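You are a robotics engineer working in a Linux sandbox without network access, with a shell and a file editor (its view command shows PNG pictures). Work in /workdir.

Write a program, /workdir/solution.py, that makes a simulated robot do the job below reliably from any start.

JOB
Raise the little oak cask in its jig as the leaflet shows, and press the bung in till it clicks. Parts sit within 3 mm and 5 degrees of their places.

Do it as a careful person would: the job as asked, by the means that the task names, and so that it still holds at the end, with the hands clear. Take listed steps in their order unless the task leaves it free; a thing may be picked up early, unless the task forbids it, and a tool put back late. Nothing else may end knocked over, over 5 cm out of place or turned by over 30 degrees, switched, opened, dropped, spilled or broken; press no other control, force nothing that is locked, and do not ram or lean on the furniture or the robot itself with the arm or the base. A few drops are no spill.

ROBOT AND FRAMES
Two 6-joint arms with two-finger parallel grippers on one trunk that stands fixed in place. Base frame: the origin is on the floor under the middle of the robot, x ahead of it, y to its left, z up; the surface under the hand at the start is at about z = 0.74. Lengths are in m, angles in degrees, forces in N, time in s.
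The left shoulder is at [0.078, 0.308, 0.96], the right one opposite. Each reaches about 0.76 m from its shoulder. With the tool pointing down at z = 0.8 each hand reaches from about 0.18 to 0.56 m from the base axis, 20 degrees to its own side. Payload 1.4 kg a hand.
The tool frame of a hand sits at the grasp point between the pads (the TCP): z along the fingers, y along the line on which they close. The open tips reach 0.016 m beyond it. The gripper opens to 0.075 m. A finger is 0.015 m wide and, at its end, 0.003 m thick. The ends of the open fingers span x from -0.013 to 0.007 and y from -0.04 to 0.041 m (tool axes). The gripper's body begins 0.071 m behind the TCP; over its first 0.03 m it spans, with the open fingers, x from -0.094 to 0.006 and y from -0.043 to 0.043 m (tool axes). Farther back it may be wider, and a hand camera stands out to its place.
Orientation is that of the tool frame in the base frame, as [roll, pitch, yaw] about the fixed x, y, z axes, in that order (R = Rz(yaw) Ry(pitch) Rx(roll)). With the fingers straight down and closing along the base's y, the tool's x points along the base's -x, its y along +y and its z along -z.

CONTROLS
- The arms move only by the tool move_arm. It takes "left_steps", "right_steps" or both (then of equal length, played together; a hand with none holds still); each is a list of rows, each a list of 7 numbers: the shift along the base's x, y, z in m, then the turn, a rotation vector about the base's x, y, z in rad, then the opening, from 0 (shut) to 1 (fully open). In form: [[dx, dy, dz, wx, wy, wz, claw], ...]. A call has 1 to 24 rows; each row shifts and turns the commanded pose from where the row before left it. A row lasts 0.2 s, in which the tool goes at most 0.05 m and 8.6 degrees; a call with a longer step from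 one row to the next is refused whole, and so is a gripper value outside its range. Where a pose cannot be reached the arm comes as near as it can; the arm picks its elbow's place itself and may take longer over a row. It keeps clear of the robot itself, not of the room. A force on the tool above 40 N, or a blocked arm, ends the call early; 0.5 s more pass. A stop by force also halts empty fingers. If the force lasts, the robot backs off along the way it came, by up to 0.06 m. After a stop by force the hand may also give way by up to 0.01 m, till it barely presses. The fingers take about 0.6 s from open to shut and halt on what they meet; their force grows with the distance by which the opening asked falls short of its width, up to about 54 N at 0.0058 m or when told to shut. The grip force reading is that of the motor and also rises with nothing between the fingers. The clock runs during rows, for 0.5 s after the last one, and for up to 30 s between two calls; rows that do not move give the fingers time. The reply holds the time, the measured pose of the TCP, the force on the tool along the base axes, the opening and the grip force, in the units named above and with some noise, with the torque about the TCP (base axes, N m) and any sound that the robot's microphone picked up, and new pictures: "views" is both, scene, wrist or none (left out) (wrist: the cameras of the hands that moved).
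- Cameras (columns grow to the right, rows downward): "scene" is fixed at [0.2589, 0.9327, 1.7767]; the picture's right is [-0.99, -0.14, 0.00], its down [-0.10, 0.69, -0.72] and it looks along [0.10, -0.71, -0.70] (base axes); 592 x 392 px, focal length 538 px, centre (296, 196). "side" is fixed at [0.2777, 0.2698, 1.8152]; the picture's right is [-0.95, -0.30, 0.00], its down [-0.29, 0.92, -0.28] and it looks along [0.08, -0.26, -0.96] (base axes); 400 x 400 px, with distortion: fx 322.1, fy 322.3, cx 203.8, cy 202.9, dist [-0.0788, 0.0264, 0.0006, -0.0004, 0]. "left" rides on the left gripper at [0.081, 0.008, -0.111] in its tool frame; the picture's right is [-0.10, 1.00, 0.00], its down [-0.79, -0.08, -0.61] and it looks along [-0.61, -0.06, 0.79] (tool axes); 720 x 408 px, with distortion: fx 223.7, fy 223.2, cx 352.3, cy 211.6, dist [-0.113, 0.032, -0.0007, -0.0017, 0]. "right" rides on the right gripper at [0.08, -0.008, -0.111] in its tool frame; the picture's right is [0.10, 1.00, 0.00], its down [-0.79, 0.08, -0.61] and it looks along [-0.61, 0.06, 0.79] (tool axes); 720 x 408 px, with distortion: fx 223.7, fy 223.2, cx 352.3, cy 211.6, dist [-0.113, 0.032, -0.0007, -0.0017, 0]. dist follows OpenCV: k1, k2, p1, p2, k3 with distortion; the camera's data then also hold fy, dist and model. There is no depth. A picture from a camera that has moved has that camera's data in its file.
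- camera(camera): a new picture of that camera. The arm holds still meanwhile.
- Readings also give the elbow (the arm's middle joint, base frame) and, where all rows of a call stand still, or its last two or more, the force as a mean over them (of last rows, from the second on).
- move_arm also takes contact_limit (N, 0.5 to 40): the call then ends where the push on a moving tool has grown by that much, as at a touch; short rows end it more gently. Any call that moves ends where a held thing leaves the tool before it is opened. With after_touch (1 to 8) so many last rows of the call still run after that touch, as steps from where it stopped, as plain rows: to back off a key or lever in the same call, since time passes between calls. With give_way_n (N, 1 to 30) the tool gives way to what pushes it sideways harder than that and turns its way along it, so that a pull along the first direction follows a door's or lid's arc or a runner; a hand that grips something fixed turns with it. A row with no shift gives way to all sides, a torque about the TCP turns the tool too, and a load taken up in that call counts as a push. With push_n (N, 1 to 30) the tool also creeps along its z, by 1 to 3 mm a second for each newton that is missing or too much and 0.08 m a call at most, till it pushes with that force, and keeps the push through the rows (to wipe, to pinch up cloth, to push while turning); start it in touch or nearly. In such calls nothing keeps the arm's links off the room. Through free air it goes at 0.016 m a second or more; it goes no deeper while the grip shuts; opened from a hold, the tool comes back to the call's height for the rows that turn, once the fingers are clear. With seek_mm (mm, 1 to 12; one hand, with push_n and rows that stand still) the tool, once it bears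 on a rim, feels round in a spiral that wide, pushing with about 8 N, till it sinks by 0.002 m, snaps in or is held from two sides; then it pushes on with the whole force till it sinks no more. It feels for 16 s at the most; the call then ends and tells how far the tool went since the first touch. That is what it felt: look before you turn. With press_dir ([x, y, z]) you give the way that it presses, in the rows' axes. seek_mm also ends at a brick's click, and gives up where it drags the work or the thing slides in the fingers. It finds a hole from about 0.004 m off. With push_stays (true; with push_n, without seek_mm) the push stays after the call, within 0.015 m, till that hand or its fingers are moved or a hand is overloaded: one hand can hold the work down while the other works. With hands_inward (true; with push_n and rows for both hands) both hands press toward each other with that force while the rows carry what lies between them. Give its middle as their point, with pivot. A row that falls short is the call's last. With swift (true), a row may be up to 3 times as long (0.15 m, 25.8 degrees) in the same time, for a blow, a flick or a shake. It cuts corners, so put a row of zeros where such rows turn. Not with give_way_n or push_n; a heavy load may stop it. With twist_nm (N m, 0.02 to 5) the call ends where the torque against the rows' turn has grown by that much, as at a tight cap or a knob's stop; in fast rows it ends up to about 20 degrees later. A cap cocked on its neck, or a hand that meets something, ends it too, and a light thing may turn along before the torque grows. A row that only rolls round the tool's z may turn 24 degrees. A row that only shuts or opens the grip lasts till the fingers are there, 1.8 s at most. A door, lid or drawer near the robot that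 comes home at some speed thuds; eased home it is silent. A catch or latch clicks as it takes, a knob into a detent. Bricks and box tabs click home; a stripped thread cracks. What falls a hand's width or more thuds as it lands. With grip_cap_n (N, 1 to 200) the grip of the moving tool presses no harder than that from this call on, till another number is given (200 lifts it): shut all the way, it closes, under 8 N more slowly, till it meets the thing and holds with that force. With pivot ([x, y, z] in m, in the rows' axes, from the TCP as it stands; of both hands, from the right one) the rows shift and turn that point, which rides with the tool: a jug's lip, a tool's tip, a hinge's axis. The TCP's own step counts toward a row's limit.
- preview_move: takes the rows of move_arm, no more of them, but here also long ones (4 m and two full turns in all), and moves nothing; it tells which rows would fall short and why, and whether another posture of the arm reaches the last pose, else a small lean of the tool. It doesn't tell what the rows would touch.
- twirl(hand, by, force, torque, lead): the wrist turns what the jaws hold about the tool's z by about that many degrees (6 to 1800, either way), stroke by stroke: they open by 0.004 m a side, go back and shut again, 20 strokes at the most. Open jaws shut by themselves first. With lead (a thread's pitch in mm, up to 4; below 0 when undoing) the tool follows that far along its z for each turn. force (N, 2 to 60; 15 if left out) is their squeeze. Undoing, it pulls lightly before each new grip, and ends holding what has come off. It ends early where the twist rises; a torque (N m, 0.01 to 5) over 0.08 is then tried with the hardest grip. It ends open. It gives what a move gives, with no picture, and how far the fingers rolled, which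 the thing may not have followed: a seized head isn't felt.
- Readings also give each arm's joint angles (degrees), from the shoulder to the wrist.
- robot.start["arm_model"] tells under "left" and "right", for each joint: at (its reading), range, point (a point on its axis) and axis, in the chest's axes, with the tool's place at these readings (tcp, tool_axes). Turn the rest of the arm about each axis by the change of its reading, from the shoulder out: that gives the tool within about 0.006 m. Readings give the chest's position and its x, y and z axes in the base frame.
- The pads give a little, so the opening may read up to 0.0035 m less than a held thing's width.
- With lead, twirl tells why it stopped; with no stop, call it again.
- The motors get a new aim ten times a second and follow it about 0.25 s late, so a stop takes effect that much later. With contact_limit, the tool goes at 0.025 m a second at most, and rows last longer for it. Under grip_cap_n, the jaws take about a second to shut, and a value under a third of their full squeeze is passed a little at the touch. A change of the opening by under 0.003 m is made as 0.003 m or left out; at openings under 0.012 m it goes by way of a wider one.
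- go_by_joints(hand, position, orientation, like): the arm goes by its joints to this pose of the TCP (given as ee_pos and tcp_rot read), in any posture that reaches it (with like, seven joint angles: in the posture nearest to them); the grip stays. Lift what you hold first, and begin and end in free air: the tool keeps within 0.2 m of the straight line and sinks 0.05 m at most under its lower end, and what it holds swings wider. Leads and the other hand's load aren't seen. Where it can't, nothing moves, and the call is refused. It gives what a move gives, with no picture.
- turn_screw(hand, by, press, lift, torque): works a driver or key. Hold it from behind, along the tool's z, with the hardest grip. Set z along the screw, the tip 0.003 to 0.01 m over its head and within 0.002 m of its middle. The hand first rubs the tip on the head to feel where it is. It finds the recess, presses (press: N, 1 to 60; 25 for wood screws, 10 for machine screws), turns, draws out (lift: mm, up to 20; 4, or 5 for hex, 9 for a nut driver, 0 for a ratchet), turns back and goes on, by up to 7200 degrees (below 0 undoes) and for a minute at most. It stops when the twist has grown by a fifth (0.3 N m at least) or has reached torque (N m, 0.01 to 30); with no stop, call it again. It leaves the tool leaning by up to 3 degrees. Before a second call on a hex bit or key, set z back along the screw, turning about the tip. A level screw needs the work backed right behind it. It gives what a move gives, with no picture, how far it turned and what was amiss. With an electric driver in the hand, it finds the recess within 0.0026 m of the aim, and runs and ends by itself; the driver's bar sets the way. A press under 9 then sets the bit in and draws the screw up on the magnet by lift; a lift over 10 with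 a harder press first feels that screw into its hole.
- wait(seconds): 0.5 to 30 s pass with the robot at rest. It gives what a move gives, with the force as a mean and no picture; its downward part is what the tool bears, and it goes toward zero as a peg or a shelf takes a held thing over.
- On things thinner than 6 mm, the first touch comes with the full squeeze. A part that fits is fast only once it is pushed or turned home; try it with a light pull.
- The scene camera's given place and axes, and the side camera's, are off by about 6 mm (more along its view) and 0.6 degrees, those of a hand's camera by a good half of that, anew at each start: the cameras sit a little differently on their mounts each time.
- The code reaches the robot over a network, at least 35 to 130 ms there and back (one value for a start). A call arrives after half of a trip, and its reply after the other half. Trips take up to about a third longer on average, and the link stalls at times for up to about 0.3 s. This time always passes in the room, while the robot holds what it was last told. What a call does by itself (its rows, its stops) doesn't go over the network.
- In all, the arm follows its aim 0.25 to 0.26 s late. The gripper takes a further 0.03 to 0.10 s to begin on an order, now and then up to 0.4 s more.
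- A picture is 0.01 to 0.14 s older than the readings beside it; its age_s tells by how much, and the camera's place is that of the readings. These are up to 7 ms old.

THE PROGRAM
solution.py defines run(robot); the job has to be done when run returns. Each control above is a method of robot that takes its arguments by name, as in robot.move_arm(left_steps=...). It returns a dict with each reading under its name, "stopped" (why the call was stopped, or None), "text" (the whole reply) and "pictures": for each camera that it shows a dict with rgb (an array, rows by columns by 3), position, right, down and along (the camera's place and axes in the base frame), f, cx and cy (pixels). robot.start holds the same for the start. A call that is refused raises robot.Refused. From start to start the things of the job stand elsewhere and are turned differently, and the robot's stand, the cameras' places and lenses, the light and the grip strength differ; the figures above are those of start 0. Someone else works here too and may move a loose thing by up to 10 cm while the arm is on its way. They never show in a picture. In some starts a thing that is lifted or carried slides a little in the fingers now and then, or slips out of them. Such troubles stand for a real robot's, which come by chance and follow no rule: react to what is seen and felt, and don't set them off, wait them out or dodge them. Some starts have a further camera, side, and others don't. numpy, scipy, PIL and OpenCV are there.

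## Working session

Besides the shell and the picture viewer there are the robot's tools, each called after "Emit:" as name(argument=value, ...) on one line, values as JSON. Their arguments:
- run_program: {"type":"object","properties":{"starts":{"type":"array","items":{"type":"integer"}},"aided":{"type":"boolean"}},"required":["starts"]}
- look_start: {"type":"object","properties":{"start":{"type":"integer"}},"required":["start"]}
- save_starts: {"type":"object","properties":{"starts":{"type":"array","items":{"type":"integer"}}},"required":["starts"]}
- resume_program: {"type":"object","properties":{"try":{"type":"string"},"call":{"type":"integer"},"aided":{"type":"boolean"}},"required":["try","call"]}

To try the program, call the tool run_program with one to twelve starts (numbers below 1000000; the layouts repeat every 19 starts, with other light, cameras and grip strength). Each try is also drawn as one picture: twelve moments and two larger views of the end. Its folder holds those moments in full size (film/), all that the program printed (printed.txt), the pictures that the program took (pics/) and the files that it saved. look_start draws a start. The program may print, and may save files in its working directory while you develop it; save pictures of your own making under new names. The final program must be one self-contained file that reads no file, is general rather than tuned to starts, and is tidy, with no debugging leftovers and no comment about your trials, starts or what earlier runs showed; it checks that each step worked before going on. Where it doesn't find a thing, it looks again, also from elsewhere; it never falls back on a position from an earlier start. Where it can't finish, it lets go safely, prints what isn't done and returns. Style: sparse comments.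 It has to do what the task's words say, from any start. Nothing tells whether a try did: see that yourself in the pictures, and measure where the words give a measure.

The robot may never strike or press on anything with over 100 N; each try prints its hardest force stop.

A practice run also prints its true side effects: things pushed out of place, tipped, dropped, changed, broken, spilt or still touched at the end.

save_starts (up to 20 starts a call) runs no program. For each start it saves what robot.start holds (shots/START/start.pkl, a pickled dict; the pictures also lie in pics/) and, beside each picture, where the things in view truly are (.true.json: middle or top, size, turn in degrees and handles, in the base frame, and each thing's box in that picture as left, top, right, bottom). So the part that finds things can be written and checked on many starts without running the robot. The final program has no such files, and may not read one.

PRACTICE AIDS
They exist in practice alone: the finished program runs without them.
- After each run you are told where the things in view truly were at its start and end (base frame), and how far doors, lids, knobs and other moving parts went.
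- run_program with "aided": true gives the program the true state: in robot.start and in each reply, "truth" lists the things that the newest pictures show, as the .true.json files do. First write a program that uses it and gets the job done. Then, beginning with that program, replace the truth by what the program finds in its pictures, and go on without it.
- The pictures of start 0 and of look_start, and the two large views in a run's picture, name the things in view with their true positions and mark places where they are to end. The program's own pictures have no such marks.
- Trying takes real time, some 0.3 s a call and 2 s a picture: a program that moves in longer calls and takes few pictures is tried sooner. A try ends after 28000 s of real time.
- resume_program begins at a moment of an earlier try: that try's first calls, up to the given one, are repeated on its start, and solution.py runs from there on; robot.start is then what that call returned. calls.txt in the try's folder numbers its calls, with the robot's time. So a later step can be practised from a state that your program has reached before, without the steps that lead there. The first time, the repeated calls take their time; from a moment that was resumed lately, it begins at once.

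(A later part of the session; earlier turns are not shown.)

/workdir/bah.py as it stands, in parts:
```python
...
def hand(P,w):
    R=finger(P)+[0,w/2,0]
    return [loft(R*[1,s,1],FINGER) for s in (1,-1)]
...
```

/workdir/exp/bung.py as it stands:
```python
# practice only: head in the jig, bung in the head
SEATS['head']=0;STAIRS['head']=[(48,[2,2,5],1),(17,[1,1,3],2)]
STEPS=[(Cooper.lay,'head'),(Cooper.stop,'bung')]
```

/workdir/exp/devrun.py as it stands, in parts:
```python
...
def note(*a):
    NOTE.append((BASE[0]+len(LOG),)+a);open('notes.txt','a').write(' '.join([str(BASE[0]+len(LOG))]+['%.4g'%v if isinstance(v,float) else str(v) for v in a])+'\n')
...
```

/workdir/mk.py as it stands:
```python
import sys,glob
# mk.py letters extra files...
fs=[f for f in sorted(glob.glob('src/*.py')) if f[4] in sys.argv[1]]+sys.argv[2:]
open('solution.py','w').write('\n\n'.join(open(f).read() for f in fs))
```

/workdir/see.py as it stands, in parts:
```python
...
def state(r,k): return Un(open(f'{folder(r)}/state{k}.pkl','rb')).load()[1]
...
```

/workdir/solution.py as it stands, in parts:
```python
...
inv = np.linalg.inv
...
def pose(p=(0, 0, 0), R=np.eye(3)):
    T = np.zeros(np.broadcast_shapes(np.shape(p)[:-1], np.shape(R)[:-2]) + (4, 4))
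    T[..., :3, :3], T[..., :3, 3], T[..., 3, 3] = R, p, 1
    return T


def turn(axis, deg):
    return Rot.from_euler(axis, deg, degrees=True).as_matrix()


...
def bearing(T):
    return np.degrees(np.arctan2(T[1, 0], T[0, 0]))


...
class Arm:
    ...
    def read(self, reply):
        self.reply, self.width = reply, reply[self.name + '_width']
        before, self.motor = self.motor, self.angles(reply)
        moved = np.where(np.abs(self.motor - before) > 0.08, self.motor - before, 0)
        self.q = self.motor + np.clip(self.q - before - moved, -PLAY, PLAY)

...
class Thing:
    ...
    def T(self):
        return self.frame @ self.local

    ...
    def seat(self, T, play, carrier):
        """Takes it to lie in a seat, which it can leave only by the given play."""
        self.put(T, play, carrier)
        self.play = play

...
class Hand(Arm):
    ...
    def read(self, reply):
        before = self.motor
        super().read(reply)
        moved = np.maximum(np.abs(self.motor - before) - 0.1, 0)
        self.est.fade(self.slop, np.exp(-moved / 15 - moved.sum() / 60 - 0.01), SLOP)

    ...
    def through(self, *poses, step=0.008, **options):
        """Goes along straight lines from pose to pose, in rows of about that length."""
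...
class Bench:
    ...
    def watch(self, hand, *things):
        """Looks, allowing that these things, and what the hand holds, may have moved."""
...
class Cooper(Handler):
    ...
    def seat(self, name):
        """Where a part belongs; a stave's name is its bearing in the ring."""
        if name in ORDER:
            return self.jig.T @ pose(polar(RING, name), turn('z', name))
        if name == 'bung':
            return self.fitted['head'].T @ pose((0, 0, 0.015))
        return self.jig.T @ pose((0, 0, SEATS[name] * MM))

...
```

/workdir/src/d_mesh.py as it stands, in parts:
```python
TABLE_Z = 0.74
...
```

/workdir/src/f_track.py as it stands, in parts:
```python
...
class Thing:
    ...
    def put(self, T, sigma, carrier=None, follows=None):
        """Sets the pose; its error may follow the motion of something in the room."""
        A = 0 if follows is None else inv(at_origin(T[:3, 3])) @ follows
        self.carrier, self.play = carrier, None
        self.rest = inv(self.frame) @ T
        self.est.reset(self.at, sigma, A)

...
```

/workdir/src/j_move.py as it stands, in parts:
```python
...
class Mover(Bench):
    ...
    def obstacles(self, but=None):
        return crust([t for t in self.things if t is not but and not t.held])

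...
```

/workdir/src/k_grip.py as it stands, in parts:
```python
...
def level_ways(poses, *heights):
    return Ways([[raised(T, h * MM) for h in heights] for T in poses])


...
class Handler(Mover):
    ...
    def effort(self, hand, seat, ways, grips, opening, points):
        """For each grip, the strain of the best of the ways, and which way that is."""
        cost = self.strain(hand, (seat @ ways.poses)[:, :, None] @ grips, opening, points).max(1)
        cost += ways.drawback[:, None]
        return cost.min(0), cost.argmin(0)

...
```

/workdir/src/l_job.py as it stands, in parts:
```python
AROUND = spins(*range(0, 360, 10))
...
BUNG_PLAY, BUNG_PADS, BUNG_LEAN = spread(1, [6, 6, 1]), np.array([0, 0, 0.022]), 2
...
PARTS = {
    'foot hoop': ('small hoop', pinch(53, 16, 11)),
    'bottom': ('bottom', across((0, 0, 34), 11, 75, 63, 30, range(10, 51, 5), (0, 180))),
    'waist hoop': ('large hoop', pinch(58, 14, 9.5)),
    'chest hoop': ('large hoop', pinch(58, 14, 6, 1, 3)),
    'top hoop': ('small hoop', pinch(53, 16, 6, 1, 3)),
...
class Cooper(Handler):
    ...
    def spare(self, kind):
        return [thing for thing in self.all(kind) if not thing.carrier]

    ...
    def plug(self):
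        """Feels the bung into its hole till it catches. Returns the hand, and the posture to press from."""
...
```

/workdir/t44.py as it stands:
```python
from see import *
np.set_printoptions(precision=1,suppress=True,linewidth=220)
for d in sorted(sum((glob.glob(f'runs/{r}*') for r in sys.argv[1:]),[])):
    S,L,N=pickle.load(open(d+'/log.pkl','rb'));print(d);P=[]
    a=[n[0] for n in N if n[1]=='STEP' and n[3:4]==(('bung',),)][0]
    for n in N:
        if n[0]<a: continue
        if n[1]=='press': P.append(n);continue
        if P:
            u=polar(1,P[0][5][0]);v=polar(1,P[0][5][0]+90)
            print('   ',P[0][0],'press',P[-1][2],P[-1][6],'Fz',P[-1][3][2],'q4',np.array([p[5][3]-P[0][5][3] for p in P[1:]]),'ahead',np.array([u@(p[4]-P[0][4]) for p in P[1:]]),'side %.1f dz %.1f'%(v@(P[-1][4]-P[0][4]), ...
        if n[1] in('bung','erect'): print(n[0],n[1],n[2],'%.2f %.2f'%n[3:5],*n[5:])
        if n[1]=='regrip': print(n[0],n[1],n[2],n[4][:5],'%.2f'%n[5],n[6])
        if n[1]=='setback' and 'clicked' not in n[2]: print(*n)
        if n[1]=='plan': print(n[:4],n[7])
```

```bash
cd /workdir; cat > exp/weak.py <<'E'
# practice only: the first hard presses are made to fail, and the bung is left leaning ahead
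_press=Cooper.press;WEAK=[0]
def press(self,hand,posture,forces):
    weak=False
    if len(forces)>4:
        WEAK[0]+=1;mode=int(abs(hand.robot.start['left_ee_pos'][0])*1e4)%3
        weak=WEAK[0]<=FAILS and mode>0;note('erect',np.array([mode,WEAK[0]]),0.,0.)
        if weak: forces=(6,8,10)
    _press(self,hand,posture,forces)
    if weak and mode==2 or weak and AHEAD:
        b=hand.held;yaw=pose(R=turn('z',bearing(inv(self.seat('bung'))@b.T)))
        self.watch(hand);hand.through(pose(b.T[:3,3]+(0,0,.001))@pose(R=(self.seat('bung')@yaw)[:3,:3]@turn('x',-4))@inv(b.local))
Cooper.press=press;FAILS=1;AHEAD=1
E
python3 mk.py abcdefghijklmnopq exp/devrun.py exp/bung.py exp/weak.py; python3 -c "import ast;ast.parse(open('solution.py').read())"
```

```text
(no output)
```

Emit:
run_program(starts=[100,101,103,104,106,107,108,109], aided=true)

```text
start 100: the program ran to its end; ended at 291 s after 160 calls; force stops 0; side effects: none; picture: runs/035_start100/film.png
truly, at the start (base frame, m): small hoop middle [0.415, 0.14, 0.748], turned -97.0 degrees; large hoop middle [0.408, -0.242, 0.747], turned -90.0 degrees; large hoop middle [0.381, 0.295, 0.747], turned -98.0 degrees; small hoop middle [0.376, -0.389, 0.748], turned -92.0 degrees; cask bottom middle [0.393, 0.021, 0.757], turned -87.0 degrees; oak stave middle [0.508, 0.092, 0.818], turned -90.0 degrees; oak stave middle [0.508, 0.148, 0.818], turned -90.0 degrees; oak stave middle [0.508, 0.204, 0.818], turned -90.0 degrees; oak stave middle [0.508, 0.26, 0.818], turned -90.0 degrees; oak stave middle [0.508, 0.316, 0.818], turned -90.0 degrees; oak stave middle [0.508, -0.192, 0.818], turned -90.0 degrees; oak stave middle [0.508, -0.248, 0.818], turned -90.0 degrees; oak stave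 middle [0.508, -0.304, 0.818], turned -90.0 degrees; oak stave middle [0.508, -0.36, 0.818], turned -90.0 degrees; cask head middle [0.369, -0.108, 0.754], turned -90.0 degrees; bung middle [0.481, -0.413, 0.754], turned -107.0 degrees
truly, at the end (base frame, m): small hoop middle [0.415, 0.14, 0.748], turned -97.0 degrees; large hoop middle [0.408, -0.242, 0.747], turned -90.0 degrees; large hoop middle [0.381, 0.295, 0.747], turned -98.0 degrees; small hoop middle [0.376, -0.389, 0.748], turned -92.0 degrees; cask bottom middle [0.393, 0.021, 0.757], turned -87.0 degrees; oak stave middle [0.508, 0.092, 0.818], turned -90.0 degrees; oak stave middle [0.508, 0.148, 0.818], turned -90.0 degrees; oak stave middle [0.508, 0.204, 0.818], turned -90.0 degrees; oak stave middle [0.508, 0.26, 0.818], turned -90.0 degrees; oak stave middle [0.508, 0.316, 0.818], turned -90.0 degrees; oak stave middle [0.508, -0.192, 0.818], turned -90.0 degrees; oak stave middle [0.508, -0.248, 0.818], turned -90.0 degrees; oak stave middle [0.508, -0.304, 0.818], turned -90.0 degrees; oak stave middle [0.508, -0.36, 0.818], turned -90.0 degrees; cask head middle [0.543, -0.049, 0.77], turned -90.0 degrees; bung middle [0.543, -0.049, 0.785], turned -103.0 degrees
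Setback with the bung: a part had to be moved to where it is easier to take.
Setback with the bung: the bung has not clicked.

start 101: the program ran to its end; ended at 280 s after 133 calls; force stops 0; side effects: none; picture: runs/035_start101/film.png
truly, at the start (base frame, m): small hoop middle [0.418, 0.153, 0.748], turned -95.0 degrees; large hoop middle [0.416, -0.256, 0.747], turned -92.0 degrees; large hoop middle [0.418, 0.288, 0.747], turned -90.0 degrees; small hoop middle [0.396, -0.433, 0.748], turned -111.0 degrees; cask bottom middle [0.399, 0.025, 0.757], turned -95.0 degrees; oak stave middle [0.508, 0.092, 0.818], turned -90.0 degrees; oak stave middle [0.508, 0.148, 0.818], turned -90.0 degrees; oak stave middle [0.508, 0.204, 0.818], turned -90.0 degrees; oak stave middle [0.508, 0.26, 0.818], turned -90.0 degrees; oak stave middle [0.508, 0.316, 0.818], turned -90.0 degrees; oak stave middle [0.508, -0.192, 0.818], turned -90.0 degrees; oak stave middle [0.508, -0.248, 0.818], turned -90.0 degrees; oak stave middle [0.508, -0.304, 0.818], turned -90.0 degrees; oak stave middle [0.508, -0.36, 0.818], turned -90.0 degrees; cask head middle [0.38, -0.107, 0.754], turned -85.0 degrees; bung middle [0.507, -0.443, 0.754], turned -112.0 degrees
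truly, at the end (base frame, m): small hoop middle [0.418, 0.153, 0.748], turned -95.0 degrees; large hoop middle [0.416, -0.256, 0.747], turned -92.0 degrees; large hoop middle [0.418, 0.288, 0.747], turned -90.0 degrees; small hoop middle [0.396, -0.433, 0.748], turned -111.0 degrees; cask bottom middle [0.399, 0.025, 0.757], turned -95.0 degrees; oak stave middle [0.508, 0.092, 0.818], turned -90.0 degrees; oak stave middle [0.508, 0.148, 0.818], turned -90.0 degrees; oak stave middle [0.508, 0.204, 0.818], turned -90.0 degrees; oak stave middle [0.508, 0.26, 0.818], turned -90.0 degrees; oak stave middle [0.508, 0.316, 0.818], turned -90.0 degrees; oak stave middle [0.508, -0.192, 0.818], turned -90.0 degrees; oak stave middle [0.508, -0.248, 0.818], turned -90.0 degrees; oak stave middle [0.508, -0.304, 0.818], turned -90.0 degrees; oak stave middle [0.508, -0.36, 0.818], turned -90.0 degrees; cask head middle [0.541, -0.05, 0.77], turned -96.0 degrees; bung middle [0.541, -0.05, 0.785], turned -162.0 degrees
Setback with the head: it has been moved.
Setback with the bung: the bung has not clicked.

start 103: the program ran to its end; ended at 284 s after 141 calls; force stops 0; side effects: none; picture: runs/035_start103/film.png
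truly, at the start (base frame, m): small hoop middle [0.398, 0.167, 0.748], turned -97.0 degrees; large hoop middle [0.394, -0.239, 0.747], turned -94.0 degrees; large hoop middle [0.395, 0.339, 0.747], turned -96.0 degrees; small hoop middle [0.404, -0.379, 0.748], turned -89.0 degrees; cask bottom middle [0.436, 0.021, 0.757], turned -85.0 degrees; oak stave middle [0.508, 0.092, 0.818], turned -90.0 degrees; oak stave middle [0.508, 0.148, 0.818], turned -90.0 degrees; oak stave middle [0.508, 0.204, 0.818], turned -90.0 degrees; oak stave middle [0.508, 0.26, 0.818], turned -90.0 degrees; oak stave middle [0.508, 0.316, 0.818], turned -90.0 degrees; oak stave middle [0.508, -0.192, 0.818], turned -90.0 degrees; oak stave middle [0.508, -0.248, 0.818], turned -90.0 degrees; oak stave middle [0.508, -0.304, 0.818], turned -90.0 degrees; oak stave middle [0.508, -0.36, 0.818], turned -90.0 degrees; cask head middle [0.396, -0.101, 0.754], turned -82.0 degrees; bung middle [0.521, -0.479, 0.754], turned -76.0 degrees
truly, at the end (base frame, m): small hoop middle [0.398, 0.167, 0.748], turned -97.0 degrees; large hoop middle [0.394, -0.239, 0.747], turned -94.0 degrees; large hoop middle [0.395, 0.339, 0.747], turned -96.0 degrees; small hoop middle [0.404, -0.379, 0.748], turned -89.0 degrees; cask bottom middle [0.436, 0.021, 0.757], turned -85.0 degrees; oak stave middle [0.508, 0.092, 0.818], turned -90.0 degrees; oak stave middle [0.508, 0.148, 0.818], turned -90.0 degrees; oak stave middle [0.508, 0.204, 0.818], turned -90.0 degrees; oak stave middle [0.508, 0.26, 0.818], turned -90.0 degrees; oak stave middle [0.508, 0.316, 0.818], turned -90.0 degrees; oak stave middle [0.508, -0.192, 0.818], turned -90.0 degrees; oak stave middle [0.508, -0.248, 0.818],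 turned -90.0 degrees; oak stave middle [0.508, -0.304, 0.818], turned -90.0 degrees; oak stave middle [0.508, -0.36, 0.818], turned -90.0 degrees; cask head middle [0.543, -0.048, 0.77], turned -91.0 degrees; bung middle [0.543, -0.048, 0.785], turned -39.0 degrees
Setback with the bung: the bung has not clicked.

start 104: the program ran to its end; ended at 256 s after 131 calls; force stops 0; side effects: none; picture: runs/035_start104/film.png
truly, at the start (base frame, m): small hoop middle [0.423, 0.141, 0.748], turned -84.0 degrees; large hoop middle [0.41, -0.257, 0.747], turned -89.0 degrees; large hoop middle [0.403, 0.316, 0.747], turned -108.0 degrees; small hoop middle [0.378, -0.44, 0.748], turned -85.0 degrees; cask bottom middle [0.373, 0.02, 0.757], turned -89.0 degrees; oak stave middle [0.508, 0.092, 0.818], turned -90.0 degrees; oak stave middle [0.508, 0.148, 0.818], turned -90.0 degrees; oak stave middle [0.508, 0.204, 0.818], turned -90.0 degrees; oak stave middle [0.508, 0.26, 0.818], turned -90.0 degrees; oak stave middle [0.508, 0.316, 0.818], turned -90.0 degrees; oak stave middle [0.508, -0.192, 0.818], turned -90.0 degrees; oak stave middle [0.508, -0.248, 0.818], turned -90.0 degrees; oak stave middle [0.508, -0.304, 0.818], turned -90.0 degrees; oak stave middle [0.508, -0.36, 0.818], turned -90.0 degrees; cask head middle [0.424, -0.121, 0.754], turned -90.0 degrees; bung middle [0.49, -0.464, 0.754], turned -100.0 degrees
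truly, at the end (base frame, m): small hoop middle [0.423, 0.141, 0.748], turned -84.0 degrees; large hoop middle [0.41, -0.257, 0.747], turned -89.0 degrees; large hoop middle [0.403, 0.316, 0.747], turned -108.0 degrees; small hoop middle [0.378, -0.44, 0.748], turned -85.0 degrees; cask bottom middle [0.373, 0.02, 0.757], turned -89.0 degrees; oak stave middle [0.508, 0.092, 0.818], turned -90.0 degrees; oak stave middle [0.508, 0.148, 0.818], turned -90.0 degrees; oak stave middle [0.508, 0.204, 0.818], turned -90.0 degrees; oak stave middle [0.508, 0.26, 0.818], turned -90.0 degrees; oak stave middle [0.508, 0.316, 0.818], turned -90.0 degrees; oak stave middle [0.508, -0.192, 0.818], turned -90.0 degrees; oak stave middle [0.508, -0.248, 0.818], turned -90.0 degrees; oak stave middle [0.508, -0.304, 0.818], turned -90.0 degrees; oak stave middle [0.508, -0.36, 0.818], turned -90.0 degrees; cask head middle [0.541, -0.051, 0.77], turned -90.0 degrees; bung middle [0.541, -0.051, 0.785], turned -51.0 degrees
Setback with the bung: the bung has not clicked.

start 106: the program ran to its end; ended at 192 s after 87 calls; force stops 0; side effects: none; picture: runs/035_start106/film.png
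truly, at the start (base frame, m): small hoop middle [0.369, 0.142, 0.748], turned -88.0 degrees; large hoop middle [0.41, -0.251, 0.747], turned -97.0 degrees; large hoop middle [0.397, 0.298, 0.747], turned -88.0 degrees; small hoop middle [0.409, -0.425, 0.748], turned -109.0 degrees; cask bottom middle [0.429, 0.014, 0.757], turned -99.0 degrees; oak stave middle [0.508, 0.092, 0.818], turned -90.0 degrees; oak stave middle [0.508, 0.148, 0.818], turned -90.0 degrees; oak stave middle [0.508, 0.204, 0.818], turned -90.0 degrees; oak stave middle [0.508, 0.26, 0.818], turned -90.0 degrees; oak stave middle [0.508, 0.316, 0.818], turned -90.0 degrees; oak stave middle [0.508, -0.192, 0.818], turned -90.0 degrees; oak stave middle [0.508, -0.248, 0.818], turned -90.0 degrees; oak stave middle [0.508, -0.304, 0.818], turned -90.0 degrees; oak stave middle [0.508, -0.36, 0.818], turned -90.0 degrees; cask head middle [0.391, -0.11, 0.754], turned -93.0 degrees; bung middle [0.563, -0.369, 0.754], turned -70.0 degrees
truly, at the end (base frame, m): small hoop middle [0.369, 0.142, 0.748], turned -88.0 degrees; large hoop middle [0.41, -0.251, 0.747], turned -97.0 degrees; large hoop middle [0.397, 0.298, 0.747], turned -88.0 degrees; small hoop middle [0.409, -0.425, 0.748], turned -109.0 degrees; cask bottom middle [0.429, 0.014, 0.757], turned -99.0 degrees; oak stave middle [0.508, 0.092, 0.818], turned -90.0 degrees; oak stave middle [0.508, 0.148, 0.818], turned -90.0 degrees; oak stave middle [0.508, 0.204, 0.818], turned -90.0 degrees; oak stave middle [0.508, 0.26, 0.818], turned -90.0 degrees; oak stave middle [0.508, 0.316, 0.818], turned -90.0 degrees; oak stave middle [0.508, -0.192, 0.818], turned -90.0 degrees; oak stave middle [0.508, -0.248, 0.818], turned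 -90.0 degrees; oak stave middle [0.508, -0.304, 0.818], turned -90.0 degrees; oak stave middle [0.508, -0.36, 0.818], turned -90.0 degrees; cask head middle [0.543, -0.049, 0.77], turned -88.0 degrees; bung middle [0.563, -0.369, 0.754], turned -70.0 degrees
2 Awkward('no way to take a part to its place')

start 107: the program ran to its end; ended at 181 s after 98 calls; force stops 0; side effects: none; picture: runs/035_start107/film.png
truly, at the start (base frame, m): small hoop middle [0.426, 0.154, 0.748], turned -91.0 degrees; large hoop middle [0.395, -0.259, 0.747], turned -88.0 degrees; large hoop middle [0.385, 0.292, 0.747], turned -100.0 degrees; small hoop middle [0.383, -0.414, 0.748], turned -79.0 degrees; cask bottom middle [0.409, 0.015, 0.757], turned -67.0 degrees; oak stave middle [0.508, 0.092, 0.818], turned -90.0 degrees; oak stave middle [0.508, 0.148, 0.818], turned -90.0 degrees; oak stave middle [0.508, 0.204, 0.818], turned -90.0 degrees; oak stave middle [0.508, 0.26, 0.818], turned -90.0 degrees; oak stave middle [0.508, 0.316, 0.818], turned -90.0 degrees; oak stave middle [0.508, -0.192, 0.818], turned -90.0 degrees; oak stave middle [0.508, -0.248, 0.818], turned -90.0 degrees; oak stave middle [0.508, -0.304, 0.818], turned -90.0 degrees; oak stave middle [0.508, -0.36, 0.818], turned -90.0 degrees; cask head middle [0.383, -0.122, 0.754], turned -90.0 degrees; bung middle [0.595, -0.442, 0.754], turned -89.0 degrees
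truly, at the end (base frame, m): small hoop middle [0.426, 0.154, 0.748], turned -91.0 degrees; large hoop middle [0.395, -0.259, 0.747], turned -88.0 degrees; large hoop middle [0.385, 0.292, 0.747], turned -100.0 degrees; small hoop middle [0.383, -0.414, 0.748], turned -79.0 degrees; cask bottom middle [0.409, 0.015, 0.757], turned -67.0 degrees; oak stave middle [0.508, 0.092, 0.818], turned -90.0 degrees; oak stave middle [0.508, 0.148, 0.818], turned -90.0 degrees; oak stave middle [0.508, 0.204, 0.818], turned -90.0 degrees; oak stave middle [0.508, 0.26, 0.818], turned -90.0 degrees; oak stave middle [0.508, 0.316, 0.818], turned -90.0 degrees; oak stave middle [0.508, -0.192, 0.818], turned -90.0 degrees; oak stave middle [0.508, -0.248, 0.818], turned -90.0 degrees; oak stave middle [0.508, -0.304, 0.818], turned -90.0 degrees; oak stave middle [0.508, -0.36, 0.818], turned -90.0 degrees; cask head middle [0.543, -0.049, 0.77], turned -90.0 degrees; bung middle [0.543, -0.049, 0.785], turned -50.0 degrees

start 108: the program ran to its end; ended at 282 s after 154 calls; force stops 0; side effects: none; picture: runs/035_start108/film.png
truly, at the start (base frame, m): small hoop middle [0.393, 0.171, 0.748], turned -95.0 degrees; large hoop middle [0.406, -0.252, 0.747], turned -97.0 degrees; large hoop middle [0.388, 0.315, 0.747], turned -79.0 degrees; small hoop middle [0.411, -0.451, 0.748], turned -111.0 degrees; cask bottom middle [0.424, 0.036, 0.757], turned -115.0 degrees; oak stave middle [0.508, 0.092, 0.818], turned -90.0 degrees; oak stave middle [0.508, 0.148, 0.818], turned -90.0 degrees; oak stave middle [0.508, 0.204, 0.818], turned -90.0 degrees; oak stave middle [0.508, 0.26, 0.818], turned -90.0 degrees; oak stave middle [0.508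, 0.316, 0.818], turned -90.0 degrees; oak stave middle [0.508, -0.192, 0.818], turned -90.0 degrees; oak stave middle [0.508, -0.248, 0.818], turned -90.0 degrees; oak stave middle [0.508, -0.304, 0.818], turned -90.0 degrees; oak stave middle [0.508, -0.36, 0.818], turned -90.0 degrees; cask head middle [0.378, -0.108, 0.754], turned -84.0 degrees; bung middle [0.541, -0.464, 0.754], turned -92.0 degrees
truly, at the end (base frame, m): small hoop middle [0.393, 0.171, 0.748], turned -95.0 degrees; large hoop middle [0.406, -0.252, 0.747], turned -97.0 degrees; large hoop middle [0.388, 0.315, 0.747], turned -79.0 degrees; small hoop middle [0.411, -0.451, 0.748], turned -111.0 degrees; cask bottom middle [0.424, 0.036, 0.757], turned -115.0 degrees; oak stave middle [0.508, 0.092, 0.818], turned -90.0 degrees; oak stave middle [0.508, 0.148, 0.818], turned -90.0 degrees; oak stave middle [0.508, 0.204, 0.818], turned -90.0 degrees; oak stave middle [0.508, 0.26, 0.818], turned -90.0 degrees; oak stave middle [0.508, 0.316, 0.818], turned -90.0 degrees; oak stave middle [0.508, -0.192, 0.818], turned -90.0 degrees; oak stave middle [0.508, -0.248, 0.818], turned -90.0 degrees; oak stave middle [0.508, -0.304, 0.818], turned -90.0 degrees; oak stave middle [0.508, -0.36, 0.818], turned -90.0 degrees; cask head middle [0.539, -0.05, 0.77], turned -83.0 degrees; bung middle [0.539, -0.05, 0.785], turned -52.0 degrees
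Setback with the bung: the bung has not clicked.

start 109: the program ran to its end; ended at 269 s after 138 calls; force stops 0; side effects: none; picture: runs/035_start109/film.png
truly, at the start (base frame, m): small hoop middle [0.39, 0.143, 0.748], turned -78.0 degrees; large hoop middle [0.395, -0.261, 0.747], turned -94.0 degrees; large hoop middle [0.387, 0.342, 0.747], turned -92.0 degrees; small hoop middle [0.417, -0.431, 0.748], turned -101.0 degrees; cask bottom middle [0.383, 0.019, 0.757], turned -89.0 degrees; oak stave middle [0.508, 0.092, 0.818], turned -90.0 degrees; oak stave middle [0.508, 0.148, 0.818], turned -90.0 degrees; oak stave middle [0.508, 0.204, 0.818], turned -90.0 degrees; oak stave middle [0.508, 0.26, 0.818], turned -90.0 degrees; oak stave middle [0.508, 0.316, 0.818], turned -90.0 degrees; oak stave middle [0.508, -0.192, 0.818], turned -90.0 degrees; oak stave middle [0.508, -0.248, 0.818], turned -90.0 degrees; oak stave middle [0.508, -0.304, 0.818], turned -90.0 degrees; oak stave middle [0.508, -0.36, 0.818], turned -90.0 degrees; cask head middle [0.386, -0.094, 0.754], turned -91.0 degrees; bung middle [0.516, -0.446, 0.754], turned -115.0 degrees
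truly, at the end (base frame, m): small hoop middle [0.39, 0.143, 0.748], turned -78.0 degrees; large hoop middle [0.395, -0.261, 0.747], turned -94.0 degrees; large hoop middle [0.387, 0.342, 0.747], turned -92.0 degrees; small hoop middle [0.417, -0.431, 0.748], turned -101.0 degrees; cask bottom middle [0.383, 0.019, 0.757], turned -89.0 degrees; oak stave middle [0.508, 0.092, 0.818], turned -90.0 degrees; oak stave middle [0.508, 0.148, 0.818], turned -90.0 degrees; oak stave middle [0.508, 0.204, 0.818], turned -90.0 degrees; oak stave middle [0.508, 0.26, 0.818], turned -90.0 degrees; oak stave middle [0.508, 0.316, 0.818], turned -90.0 degrees; oak stave middle [0.508, -0.192, 0.818], turned -90.0 degrees; oak stave middle [0.508, -0.248, 0.818], turned -90.0 degrees; oak stave middle [0.508, -0.304, 0.818], turned -90.0 degrees; oak stave middle [0.508, -0.36, 0.818], turned -90.0 degrees; cask head middle [0.541, -0.051, 0.77], turned -96.0 degrees; bung middle [0.541, -0.051, 0.785], turned -95.0 degrees
Setback with the bung: the bung has not clicked.
```

```bash
cd /workdir; python3 t44.py 035_start10[01345789] 2>&1 | cut -c1-220; cat runs/035_start106/notes.txt | tail -8 | cut -c1-300
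```

```text
runs/035_start100
(48, 'plan', np.float64(0.14738403506083322), 'right') 45.00000000000001
79 setback a part had to be moved to where it is easier to take
(79, 'plan', np.float64(0.0002778474214990089), 'right') 27.999999999999996
    109 press 8  Fz 8.1 q4 [ 0.1  0.  -0. ] ahead [-1.4 -1.9 -3.2] side 0.1 dz -11.7
114 bung [-0.1 -1.9  7.5 -0.4  0.3  0.7] 0.97 0.83
115 erect [2 1] 0.00 0.00
    116 press 10  Fz 12.4 q4 [ 0. -0.] ahead [-0.2 -0.4] side 0.8 dz -1.4
139 regrip right [-0.5 -1.   1.7 -3.7  0.4] 0.96 [-0.7 -0.  -0.7 -0.2  0.1 -0.2]
143 erect [-0.  -0.   1.1 -3.3 -0.2 -0.1] 0.91 0.86 0.027
145 erect [ 0.  -0.3  0.9  1.7 -0.2  0. ] 0.90 0.91 0.027
146 erect [2 2] 0.00 0.00
    147 press 18 snap Fz 17.7 q4 [-0.  -0.   0.1  0.2  0.2 -0.3] ahead [-0.2 -0.9 -1.7 -2.2 -2.5 -1.6] side 0.5 dz -11.4
runs/035_start101
(52, 'plan', np.float64(0.4398763684838291), 'right') 29.999999999999993
    84 press 8  Fz 7.2 q4 [ 0.  -0.1 -0.2] ahead [-1.1 -1.4 -2.2] side -0.3 dz -9.6
89 bung [ 0.4 -0.7  6.4 -0.8 -0.  -0.1] 0.92 0.89
90 erect [2 1] 0.00 0.00
    91 press 10  Fz 10.5 q4 [0.2 0.3] ahead [-0.1 -0.3] side 0.7 dz -1.8
113 regrip right [-0.2 -0.6  1.6 -4.1  1.3] 0.89 [-0.   1.  -0.  -0.1 -0.  -0. ]
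117 erect [-0.8  0.1  1.1 -3.9  0.1 -0. ] 0.91 0.72 0.0267
119 erect [-0.3 -0.3  1.   1.5  0.3 -0. ] 0.92 0.88 0.0267
120 erect [2 2] 0.00 0.00
    121 press 16 snap Fz 15.2 q4 [ 0.   0.   0.1  0.4 -0.2] ahead [-0.5 -0.8 -1.3 -2.3 -1.8] side 1.0 dz -10.3
runs/035_start103
(54, 'plan', np.float64(0.0005775950555361809), 'right') 27.999999999999996
    90 press 8  Fz 9.6 q4 [-0.1 -0.2 -0.4] ahead [-0.5 -0.6 -1. ] side -0.7 dz -7.4
95 bung [ 0.3 -0.9  6.2 -0.7 -0.4 -0.4] 0.94 0.91
96 erect [1 1] 0.00 0.00
    97 press 10  Fz 12.0 q4 [0.1 1. ] ahead [0.2 0.1] side 0.1 dz -1.2
120 regrip left [ 0.8 -0.2  1.1 -4.2 -1.4] 0.86 [ 0.2 -0.3  0.4 -0.5  0.2  0.1]
124 erect [ 0.   0.6  0.8 -2.6 -0.1  0.2] 0.91 0.83 0.027
126 erect [-0.   0.1  0.6  1.9  0.   0.2] 0.90 0.79 0.027
127 erect [1 2] 0.00 0.00
    128 press 16  Fz 16.8 q4 [0.  0.  0.2 0.3 0.2] ahead [-0.1 -0.5 -0.7 -0.9 -1. ] side 1.7 dz -4.3
runs/035_start104
(52, 'plan', np.float64(0.00023957814802024027), 'right') 27.999999999999996
    87 press 8  Fz 8.8 q4 [-0.3 -0.3 -0.4] ahead [ 0.1 -0.2 -0.7] side 0.5 dz -8.0
92 bung [ 0.1 -1.   6.2 -1.7 -0.5 -0.1] 0.87 0.85
93 erect [1 1] 0.00 0.00
    94 press 10  Fz 10.5 q4 [0.1 0.3] ahead [-0.3 -0.4] side 0.8 dz -1.8
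110 regrip right [-0.2 -0.8  1.7 -3.6  0.8] 0.91 [ 0.5  0.1  0.5  0.1  0.  -0.4]
114 erect [-0.2  0.1  1.1 -3.2  0.4 -0.1] 0.86 0.78 0.0268
116 erect [ 0.1 -0.8  1.1  1.7  0.1 -0.2] 0.87 0.75 0.0268
117 erect [1 2] 0.00 0.00
    118 press 18 snap Fz 17.7 q4 [ 0.  -0.   0.   0.2  0.5  0.1] ahead [-0.3 -0.6 -1.2 -2.  -2.3 -1.9] side 1.0 dz -10.6
runs/035_start107
(46, 'plan', np.float64(0.00717508857983219), 'right') 27.999999999999996
    78 press 8  Fz 8.4 q4 [-0.1 -0.1 -0.4] ahead [ 0.4  0.  -0.1] side -0.6 dz -7.3
83 bung [-0.2  0.6  5.7 -1.2 -0.1 -0.2] 0.93 0.90
84 erect [0 1] 0.00 0.00
    85 press 18 snap Fz 17.8 q4 [0.  0.  0.  0.1 0.2 0. ] ahead [-0.2 -0.4 -1.  -1.3 -2.1 -2.2] side 1.0 dz -9.6
runs/035_start108
(70, 'plan', np.float64(0.0008874532597938786), 'right') 27.999999999999996
    100 press 8  Fz 7.3 q4 [-0.4 -0.4 -0.4] ahead [ 0.2 -0.3 -0.9] side -0.1 dz -9.6
105 bung [ 0.1  0.8  4.9 -1.7  0.  -0.1] 0.93 0.89
106 erect [2 1] 0.00 0.00
    107 press 10  Fz 10.6 q4 [0.1 0.1] ahead [-0.4 -0.5] side 0.3 dz -0.9
133 regrip right [ 0.1 -0.5  0.5 -5.7 -0.2] 0.89 [ 1.2 -0.7  1.5  0.1  0.1  0.3]
137 erect [ 0.2  0.3  0.2 -5.7  0.  -0. ] 0.92 0.91 0.0267
139 erect [-0.3 -0.7  0.2  1.7  0.2 -0.1] 0.90 0.74 0.0267
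140 erect [2 2] 0.00 0.00
    141 press 18 snap Fz 16.4 q4 [ 0.   0.1  0.1  0.1  0.2 -0.4] ahead [-0.2 -0.7 -1.4 -1.8 -2.4 -2.2] side 0.3 dz -9.0
runs/035_start109
(55, 'plan', np.float64(0.3946589416015002), 'right') 27.999999999999996
    90 press 8  Fz 7.1 q4 [-0.1 -0.2 -0.2] ahead [-0.4 -0.8 -2. ] side -1.0 dz -7.9
95 bung [-0.4 -0.3  6.3 -1.3  1.   0.6] 0.96 0.83
96 erect [1 1] 0.00 0.00
    97 press 10  Fz 9.9 q4 [0.1 0. ] ahead [-0.2 -0.4] side 0.6 dz -1.6
117 regrip right [-0.2 -0.5  1.5 -3.8  0.1] 0.93 [ 0.3 -0.7  0.2  0.3 -0.2  0.3]
121 erect [ 0.1  0.6  1.1 -3.7  0.1 -0. ] 0.92 0.81 0.0267
123 erect [ 0.  -0.   1.   1.2 -0.  -0. ] 0.91 0.90 0.0267
124 erect [1 2] 0.00 0.00
    125 press 18 snap Fz 17.5 q4 [0.2 0.5 0.8 1.2 1.2 0.8] ahead [-0.2 -0.8 -1.6 -2.2 -2.1 -2.2] side 0.8 dz -10.5
73 candidates 
75 candidates 
77 candidates 
79 candidates 
82 candidates 
84 candidates 
86 candidates 
87 FAIL Awkward('no way to take a part to its place') [('fit', 1989), ('attempt', 1975), ('stop', 1927), ('plug', 1876), ('carry', 1666), ('shift', 1627), ('fetch', 1589)]
```

```bash
cd /workdir; cat t43.py dev.py; sed -n 1,40p see.py; ls runs/*/state16.pkl | tr '\n' ' '
```

```text
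from see import *
np.set_printoptions(precision=1,suppress=True,linewidth=220)
job=state('030_start22',16);print(job.right.chain.range.T)
for hand in job.right,job.left:
  for lean in range(16,40,3):
    seat=pose(job.seat('bung')[:3,3]);yaw=np.degrees(np.arctan2(*(seat[:2,3]-hand.chain.point[0,:2])[::-1]))
    for up in 0,22,32:
        T=raised(seat@pose(R=turn('z',yaw)),up*MM)@grasp(np.array([0,0,.028]),0,lean,.012);q=hand.solve(T)
        if up==0:
            J=hand.chain.jacobian(np.nan_to_num(q),apply(seat,(0,0,.022)));print(hand.name,lean,q,'lead/10N',np.degrees(J[2])/STIFFNESS*-10,'ahead',np.degrees(polar(1,yaw)@J[:3])/STIFFNESS*10,end=' ')
        else: print('| %.0f %.0f'%(q[2],q[3]),end=' ')
    print()
import glob,pickle,time,json,sys,os
def _load(*names):
    for f in sorted(glob.glob('/workdir/src/*.py')):
        if os.path.basename(f)[0] in names: exec(compile(open(f).read(),f,'exec'),globals())
_load(*os.environ.get('PARTS','abcdefghijklmnopqrs'))
np.set_printoptions(precision=3,suppress=True,linewidth=200)
def load(i): return pickle.load(open(f'/workdir/shots/{i}/start.pkl','rb'))
def truth(i): return json.load(open(f'/workdir/shots/{i}/pics/000_scene.true.json'))['things']
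def pic(path):
    p=json.load(open(path.replace('.png','.json'))); p['rgb']=cv2.imread(path)[...,::-1].copy(); return p
def chest(s): return pose(s['chest position'],Rot.from_matrix(np.array(s['chest axes']).T).as_matrix())
def note(*a): print(*a)
# see.py run calls [focus kind[:dz] | -] [f] [cols] [nodraw]
from zv import *
class Un(pickle.Unpickler):
    robot=None
    def find_class(s,m,n): return globals()[n] if n in globals() and m.split('.')[0] not in('numpy','builtins','scipy') else super().find_class(m,n)
    def persistent_load(s,k): return None if k in('robot','reply') else MESH[k]
def folder(r): return glob.glob(f'runs/{r}*')[0]
def state(r,k): return Un(open(f'{folder(r)}/state{k}.pkl','rb')).load()[1]
def shots(r):
    S,L,N=pickle.load(open(folder(r)+'/log.pkl','rb'));return {s[0]:s for s in S if len(s[5])>1},L,N
def picture(r,n,h,S=None):
    fs=sorted(glob.glob(f'{folder(r)}/pics/*_{h}.png'),key=lambda f:int(os.path.basename(f).split('_')[0]))[1:];ns=[k for k in S if S[k][1]==h];return pic(fs[len(fs)-len(ns)+ns.index(n)])
def true(L,n,base=0):
    t=L[n-1-base][1].get('truth') or [];return t['things'] if isinstance(t,dict) else t
MID={'stave':(.004,0,.07),'bung':(0,0,.014),'head':(0,0,.0145),'bottom':(0,0,.017),'small hoop':(0,0,.008),'large hoop':(0,0,.007)}
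def error(L,s,t):
    c=apply(t[1],MID[t[0]]);m=[x for x in true(L,s[0]) if t[0] in x['name']]
    if not m: return np.full(3,np.nan),None
    x=min(m,key=lambda x:norm(c-x['centre']));return (c-x['centre'])*1000,x
def bodies(s):
    th=[]
    for k,T,*_ in s[5]: th.append(Still(MESH[k],T));th[-1].kind=k
    f=Still(hand_mesh(s[4]),s[3]);f.kind='fingers';return th+[f]
def rounded(v):
    v=np.array(v,float)[...,:6];return np.concatenate([v[...,:3].round(4),np.radians(np.degrees(v[...,3:]).round(2))],-1)
if __name__=='__main__':
    a=sys.argv+[None]*5;r=a[1];S,L,N=shots(r);ims=[];cols=int(a[5] or 3)
    for n in eval('['+a[2]+']'):
        n=max(k for k in S if k<=n);s=S[n];p=picture(r,n,s[1],S);th=bodies(s)
        if a[3] in(None,'-'):
            sc=Scene(Lens(p),s[2],[(t.mesh,t.T) for t in th])
            for i,t in enumerate(th): t.points=sc.outline(i)
            im=overlay(p,th[:-1],1.0)
        else:
            k,_,d=a[3].partition(':');T=s[3] if k=='tool' else next(t[1] for t in s[5] if t[4]) if k=='held' else min((t[1] for t in s[5] if t[0].startswith(k)),key=lambda T:norm((T-s[3])[:3,3]))
            d=eval(d or '0');im=zoomed(p,s[2],th,apply(T,np.array(d if np.ndim(d) else (0,0,d))*MM),float(a[4] or 700),draw=not a[6])
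        cv2.putText(im,str(n),(4,16),0,.6,(0,255,0),2);ims.append(im)
    grid(ims,cols)
runs/021_start1/state16.pkl runs/021_start9/state16.pkl runs/024_start0/state16.pkl runs/024_start11/state16.pkl runs/024_start15/state16.pkl runs/024_start4/state16.pkl runs/024_start6/state16.pkl runs/028_start10/state16.pkl runs/028_start11/state16.pkl runs/028_start12/state16.pkl runs/028_start13/state16.pkl runs/028_start14/state16.pkl runs/028_start18/state16.pkl runs/028_start3/state16.pkl runs/028_start8/state16.pkl runs/029_start19/state16.pkl runs/029_start20/state16.pkl runs/029_start21/state16.pkl runs/029_start23/state16.pkl runs/029_start24/state16.pkl runs/029_start25/state16.pkl runs/029_start26/state16.pkl runs/029_start28/state16.pkl runs/029_start34/state16.pkl runs/029_start35/state16.pkl runs/029_start36/state16.pkl runs/029_start37/state16.pkl runs/030_start22/state16.pkl runs/030_start27/state16.pkl runs/030_start29/state16.pkl runs/030_start30/state16.pkl runs/030_start32/state16.pkl runs/030_start33/state16.pkl runs/030_start36/state16.pkl runs/030_start45/state16.pkl runs/030_start48/state16.pkl runs/030_start49/state16.pkl runs/030_start55/state16.pkl 
```

```bash
cd /workdir; cat > t45.py <<'E'
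from see import *
np.set_printoptions(precision=2,suppress=True,linewidth=220)
class Stop(Exception): pass
def take(self,hand,thing,way,grip,hold): raise Stop()
Cooper.take=take;Cooper.park=lambda s,h:None
import io,contextlib
for f in sorted(glob.glob('runs/0[23][890]_*/state16.pkl')):
    r=f.split('/')[1]
    try: job=state(r,16)
    except Exception as e: print(r,e);continue
    if not job.spare('bung'): print(r,'no bung');continue
    print(r,int(r.split('start')[1])%19,end=' ')
    try: job.plug()
    except Stop: pass
    except Exception as e: print(repr(e))
    hold=PARTS['bung'][1];ways=level_ways(AROUND @ pose(R=turn('x', BUNG_LEAN)), 6, 26)
    print('      regrip',[job.effort(h,job.seat('bung'),ways,hold.grips,hold.opening,job.obstacles(job.spare('bung')[0]))[0] for h in (job.left,job.right)])
E
OMP_NUM_THREADS=1 python3 t45.py 2>&1 | cut -c1-200
```

```text
028_start10 10 KeyError('head')
Traceback (most recent call last):
  File "/workdir/t45.py", line 17, in <module>
    print('      regrip',[job.effort(h,job.seat('bung'),ways,hold.grips,hold.opening,job.obstacles(job.spare('bung')[0]))[0] for h in (job.left,job.right)])
                                       ~~~~~~~~^^^^^^^^
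  File "/workdir/src/l_job.py", line 125, in seat
    return self.fitted['head'].T @ pose((0, 0, 0.015))
           ~~~~~~~~~~~^^^^^^^^
KeyError: 'head'
```

```bash
cd /workdir; sed -i "s/0\[23\]\[890\]_/0[23][90]_/" t45.py; OMP_NUM_THREADS=1 python3 t45.py 2>&1 | cut -c1-200
```

```text
029_start19 0 plan 0.0062139923567892255 right bung [ 489.74 -468.16] lean 27.999999999999996 [  -0.   -0. -120.]
      regrip [array([inf, inf, inf, inf]), array([0.06, 0.  , 0.  , 0.  ])]
029_start20 1 plan 5.438986630997642e-05 right bung [ 504.9  -460.28] lean 27.999999999999996 [  -0.   -0. -110.]
      regrip [array([ inf,  inf,  inf, 0.99]), array([0.03, 0.  , 0.  , 0.  ])]
029_start21 2 plan 0.031036872464945776 right bung [ 483.85 -408.33] lean 27.999999999999996 [  0.   0. -50.]
      regrip [array([inf, inf, inf, inf]), array([0.01, 0.  , 0.  , 0.  ])]
029_start23 4 plan 0.07608817474075863 right bung [ 631.18 -428.58] lean 27.999999999999996 [  -0.   -0. -110.]
      regrip [array([inf, inf, inf, inf]), array([0.03, 0.  , 0.  , 0.  ])]
029_start24 5 plan 0.0151190518861389 right bung [ 477.05 -416.33] lean 27.999999999999996 [  0.   0. -70.]
      regrip [array([inf, inf, inf, inf]), array([0.01, 0.  , 0.  , 0.  ])]
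029_start25 6 plan 3.833511610896802e-05 right bung [ 502.2  -444.49] lean 27.999999999999996 [  -0.   -0. -110.]
      regrip [array([inf, inf, inf, inf]), array([0.02, 0.  , 0.  , 0.  ])]
029_start26 7 plan 0.00023643274113724033 right bung [ 522.22 -456.41] lean 27.999999999999996 [  -0.   -0. -110.]
      regrip [array([inf, inf, inf, inf]), array([0.02, 0.  , 0.  , 0.  ])]
029_start28 9 plan 0.0003478491814646107 right bung [ 492.9 -465. ] lean 27.999999999999996 [  -0.   -0. -110.]
      regrip [array([inf, inf, inf, inf]), array([0.01, 0.  , 0.  , 0.  ])]
029_start34 15 plan 0.04037171590767951 right bung [ 530.24 -457.31] lean 27.999999999999996 [  -0.   -0. -110.]
      regrip [array([ inf,  inf,  inf, 0.39]), array([0.15, 0.02, 0.  , 0.  ])]
029_start35 16 plan 0.005624897398130758 right bung [ 498.23 -473.62] lean 27.999999999999996 [  -0.   -0. -110.]
      regrip [array([inf, inf, inf, inf]), array([0.06, 0.  , 0.  , 0.  ])]
029_start36 no bung
029_start37 18 plan 0.00013340281092476017 right bung [ 547.3  -465.03] lean 27.999999999999996 [  -0.   -0. -110.]
      regrip [array([ inf,  inf,  inf, 0.68]), array([0.02, 0.  , 0.  , 0.  ])]
030_start22 3 plan 0.0001398065505484828 right bung [ 585.84 -471.15] lean 27.999999999999996 [  -0.   -0. -100.]
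      regrip [array([inf, inf, inf, inf]), array([0.02, 0.  , 0.  , 0.  ])]
030_start27 8 plan 0.0004039226836785997 right bung [ 514.68 -483.25] lean 27.999999999999996 [  -0.   -0. -110.]
      regrip [array([inf, inf, inf, inf]), array([0.02, 0.  , 0.  , 0.  ])]
030_start29 10 plan 0.04560142994147663 right bung [ 519.09 -422.5 ] lean 27.999999999999996 [  -0.   -0. -160.]
      regrip [array([inf, inf, inf, inf]), array([0.09, 0.01, 0.  , 0.  ])]
030_start30 no bung
030_start32 13 plan 0.08612886233962826 right bung [ 542.47 -460.25] lean 27.999999999999996 [  -0.   -0. -110.]
      regrip [array([inf, inf, inf, 0.7]), array([0.25, 0.06, 0.  , 0.  ])]
030_start33 14 plan 0.00014511675908660974 right bung [ 510.84 -445.01] lean 27.999999999999996 [  -0.   -0. -110.]
      regrip [array([ inf,  inf,  inf, 0.74]), array([0.02, 0.  , 0.  , 0.  ])]
030_start36 no bung
030_start45 7 plan 7.669513291013758e-05 right bung [ 520.67 -457.6 ] lean 27.999999999999996 [  -0.   -0. -110.]
      regrip [array([inf, inf, inf, inf]), array([0.02, 0.  , 0.  , 0.  ])]
030_start48 10 plan 0.044767058393953035 right bung [ 519.58 -423.3 ] lean 27.999999999999996 [  -0.   -0. -160.]
      regrip [array([inf, inf, inf, inf]), array([0.09, 0.01, 0.  , 0.  ])]
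030_start49 no bung
030_start55 no bung
```

```bash
cd /workdir; cat > t46.py <<'E'
from see import *
class Stop(Exception): pass
def take(self,hand,thing,way,grip,hold): raise Stop('D' if hold is PARTS['bung'][1] else 's')
Cooper.take=take;Cooper.park=lambda s,h:None
import see,dev
for m in (dev,): m.note=lambda *a:None
job=state('030_start22',16);b=job.spare('bung')[0];pts=job.obstacles(b)
print([ (t.kind,(t.T[:2,3]*1000).round()) for t in job.things if 'rack' in t.kind])
for y in np.arange(-0.30,-0.56,-0.025):
    row=''
    for x in np.arange(0.40,0.70,0.02):
        b.put(pose((x,y,TABLE_Z)),np.zeros(6))
        if cdist([[x,y]],pts[pts[:,2]<.79][:,:2]).min()<0.014: row+='#';continue
        try: job.plug()
        except Stop as e: row+=str(e)
        except Awkward: row+='-'
    print('%.3f'%y,row,flush=True)
E
OMP_NUM_THREADS=1 timeout 560 python3 t46.py 2>&1 | grep -v "^plan" | cut -c1-200
```

```text
[('short rack', array([ 506., -277.])), ('long rack', array([507., 203.]))]
-0.300 DDDD###sDDDDDDD
-0.325 DDDD###sDDDDDDD
-0.350 DDDD###sDDDDDDD
-0.375 DDDD###sDDDDDDD
-0.400 DDDD###DDDDDDDD
-0.425 DDDDDDDDDDDDDDs
-0.450 DDDDDDDDDDDDDDs
-0.475 DDDDDDDDDDDDDDs
-0.500 DDDDDDDDDDDDDss
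-0.525 DDDDDDDDDDDDDss
-0.550 DDDDDDDDDDDDsss
```

```bash
cd /workdir; sed -i 's/weak=WEAK\[0\]<=FAILS and mode>0/weak=WEAK[0]<=FAILS and mode==2/' exp/weak.py; python3 mk.py abcdefghijklmnopq exp/devrun.py exp/weak.py; python3 -c "import ast;ast.parse(open('solution.py').read())"
```

```text
(no output)
```

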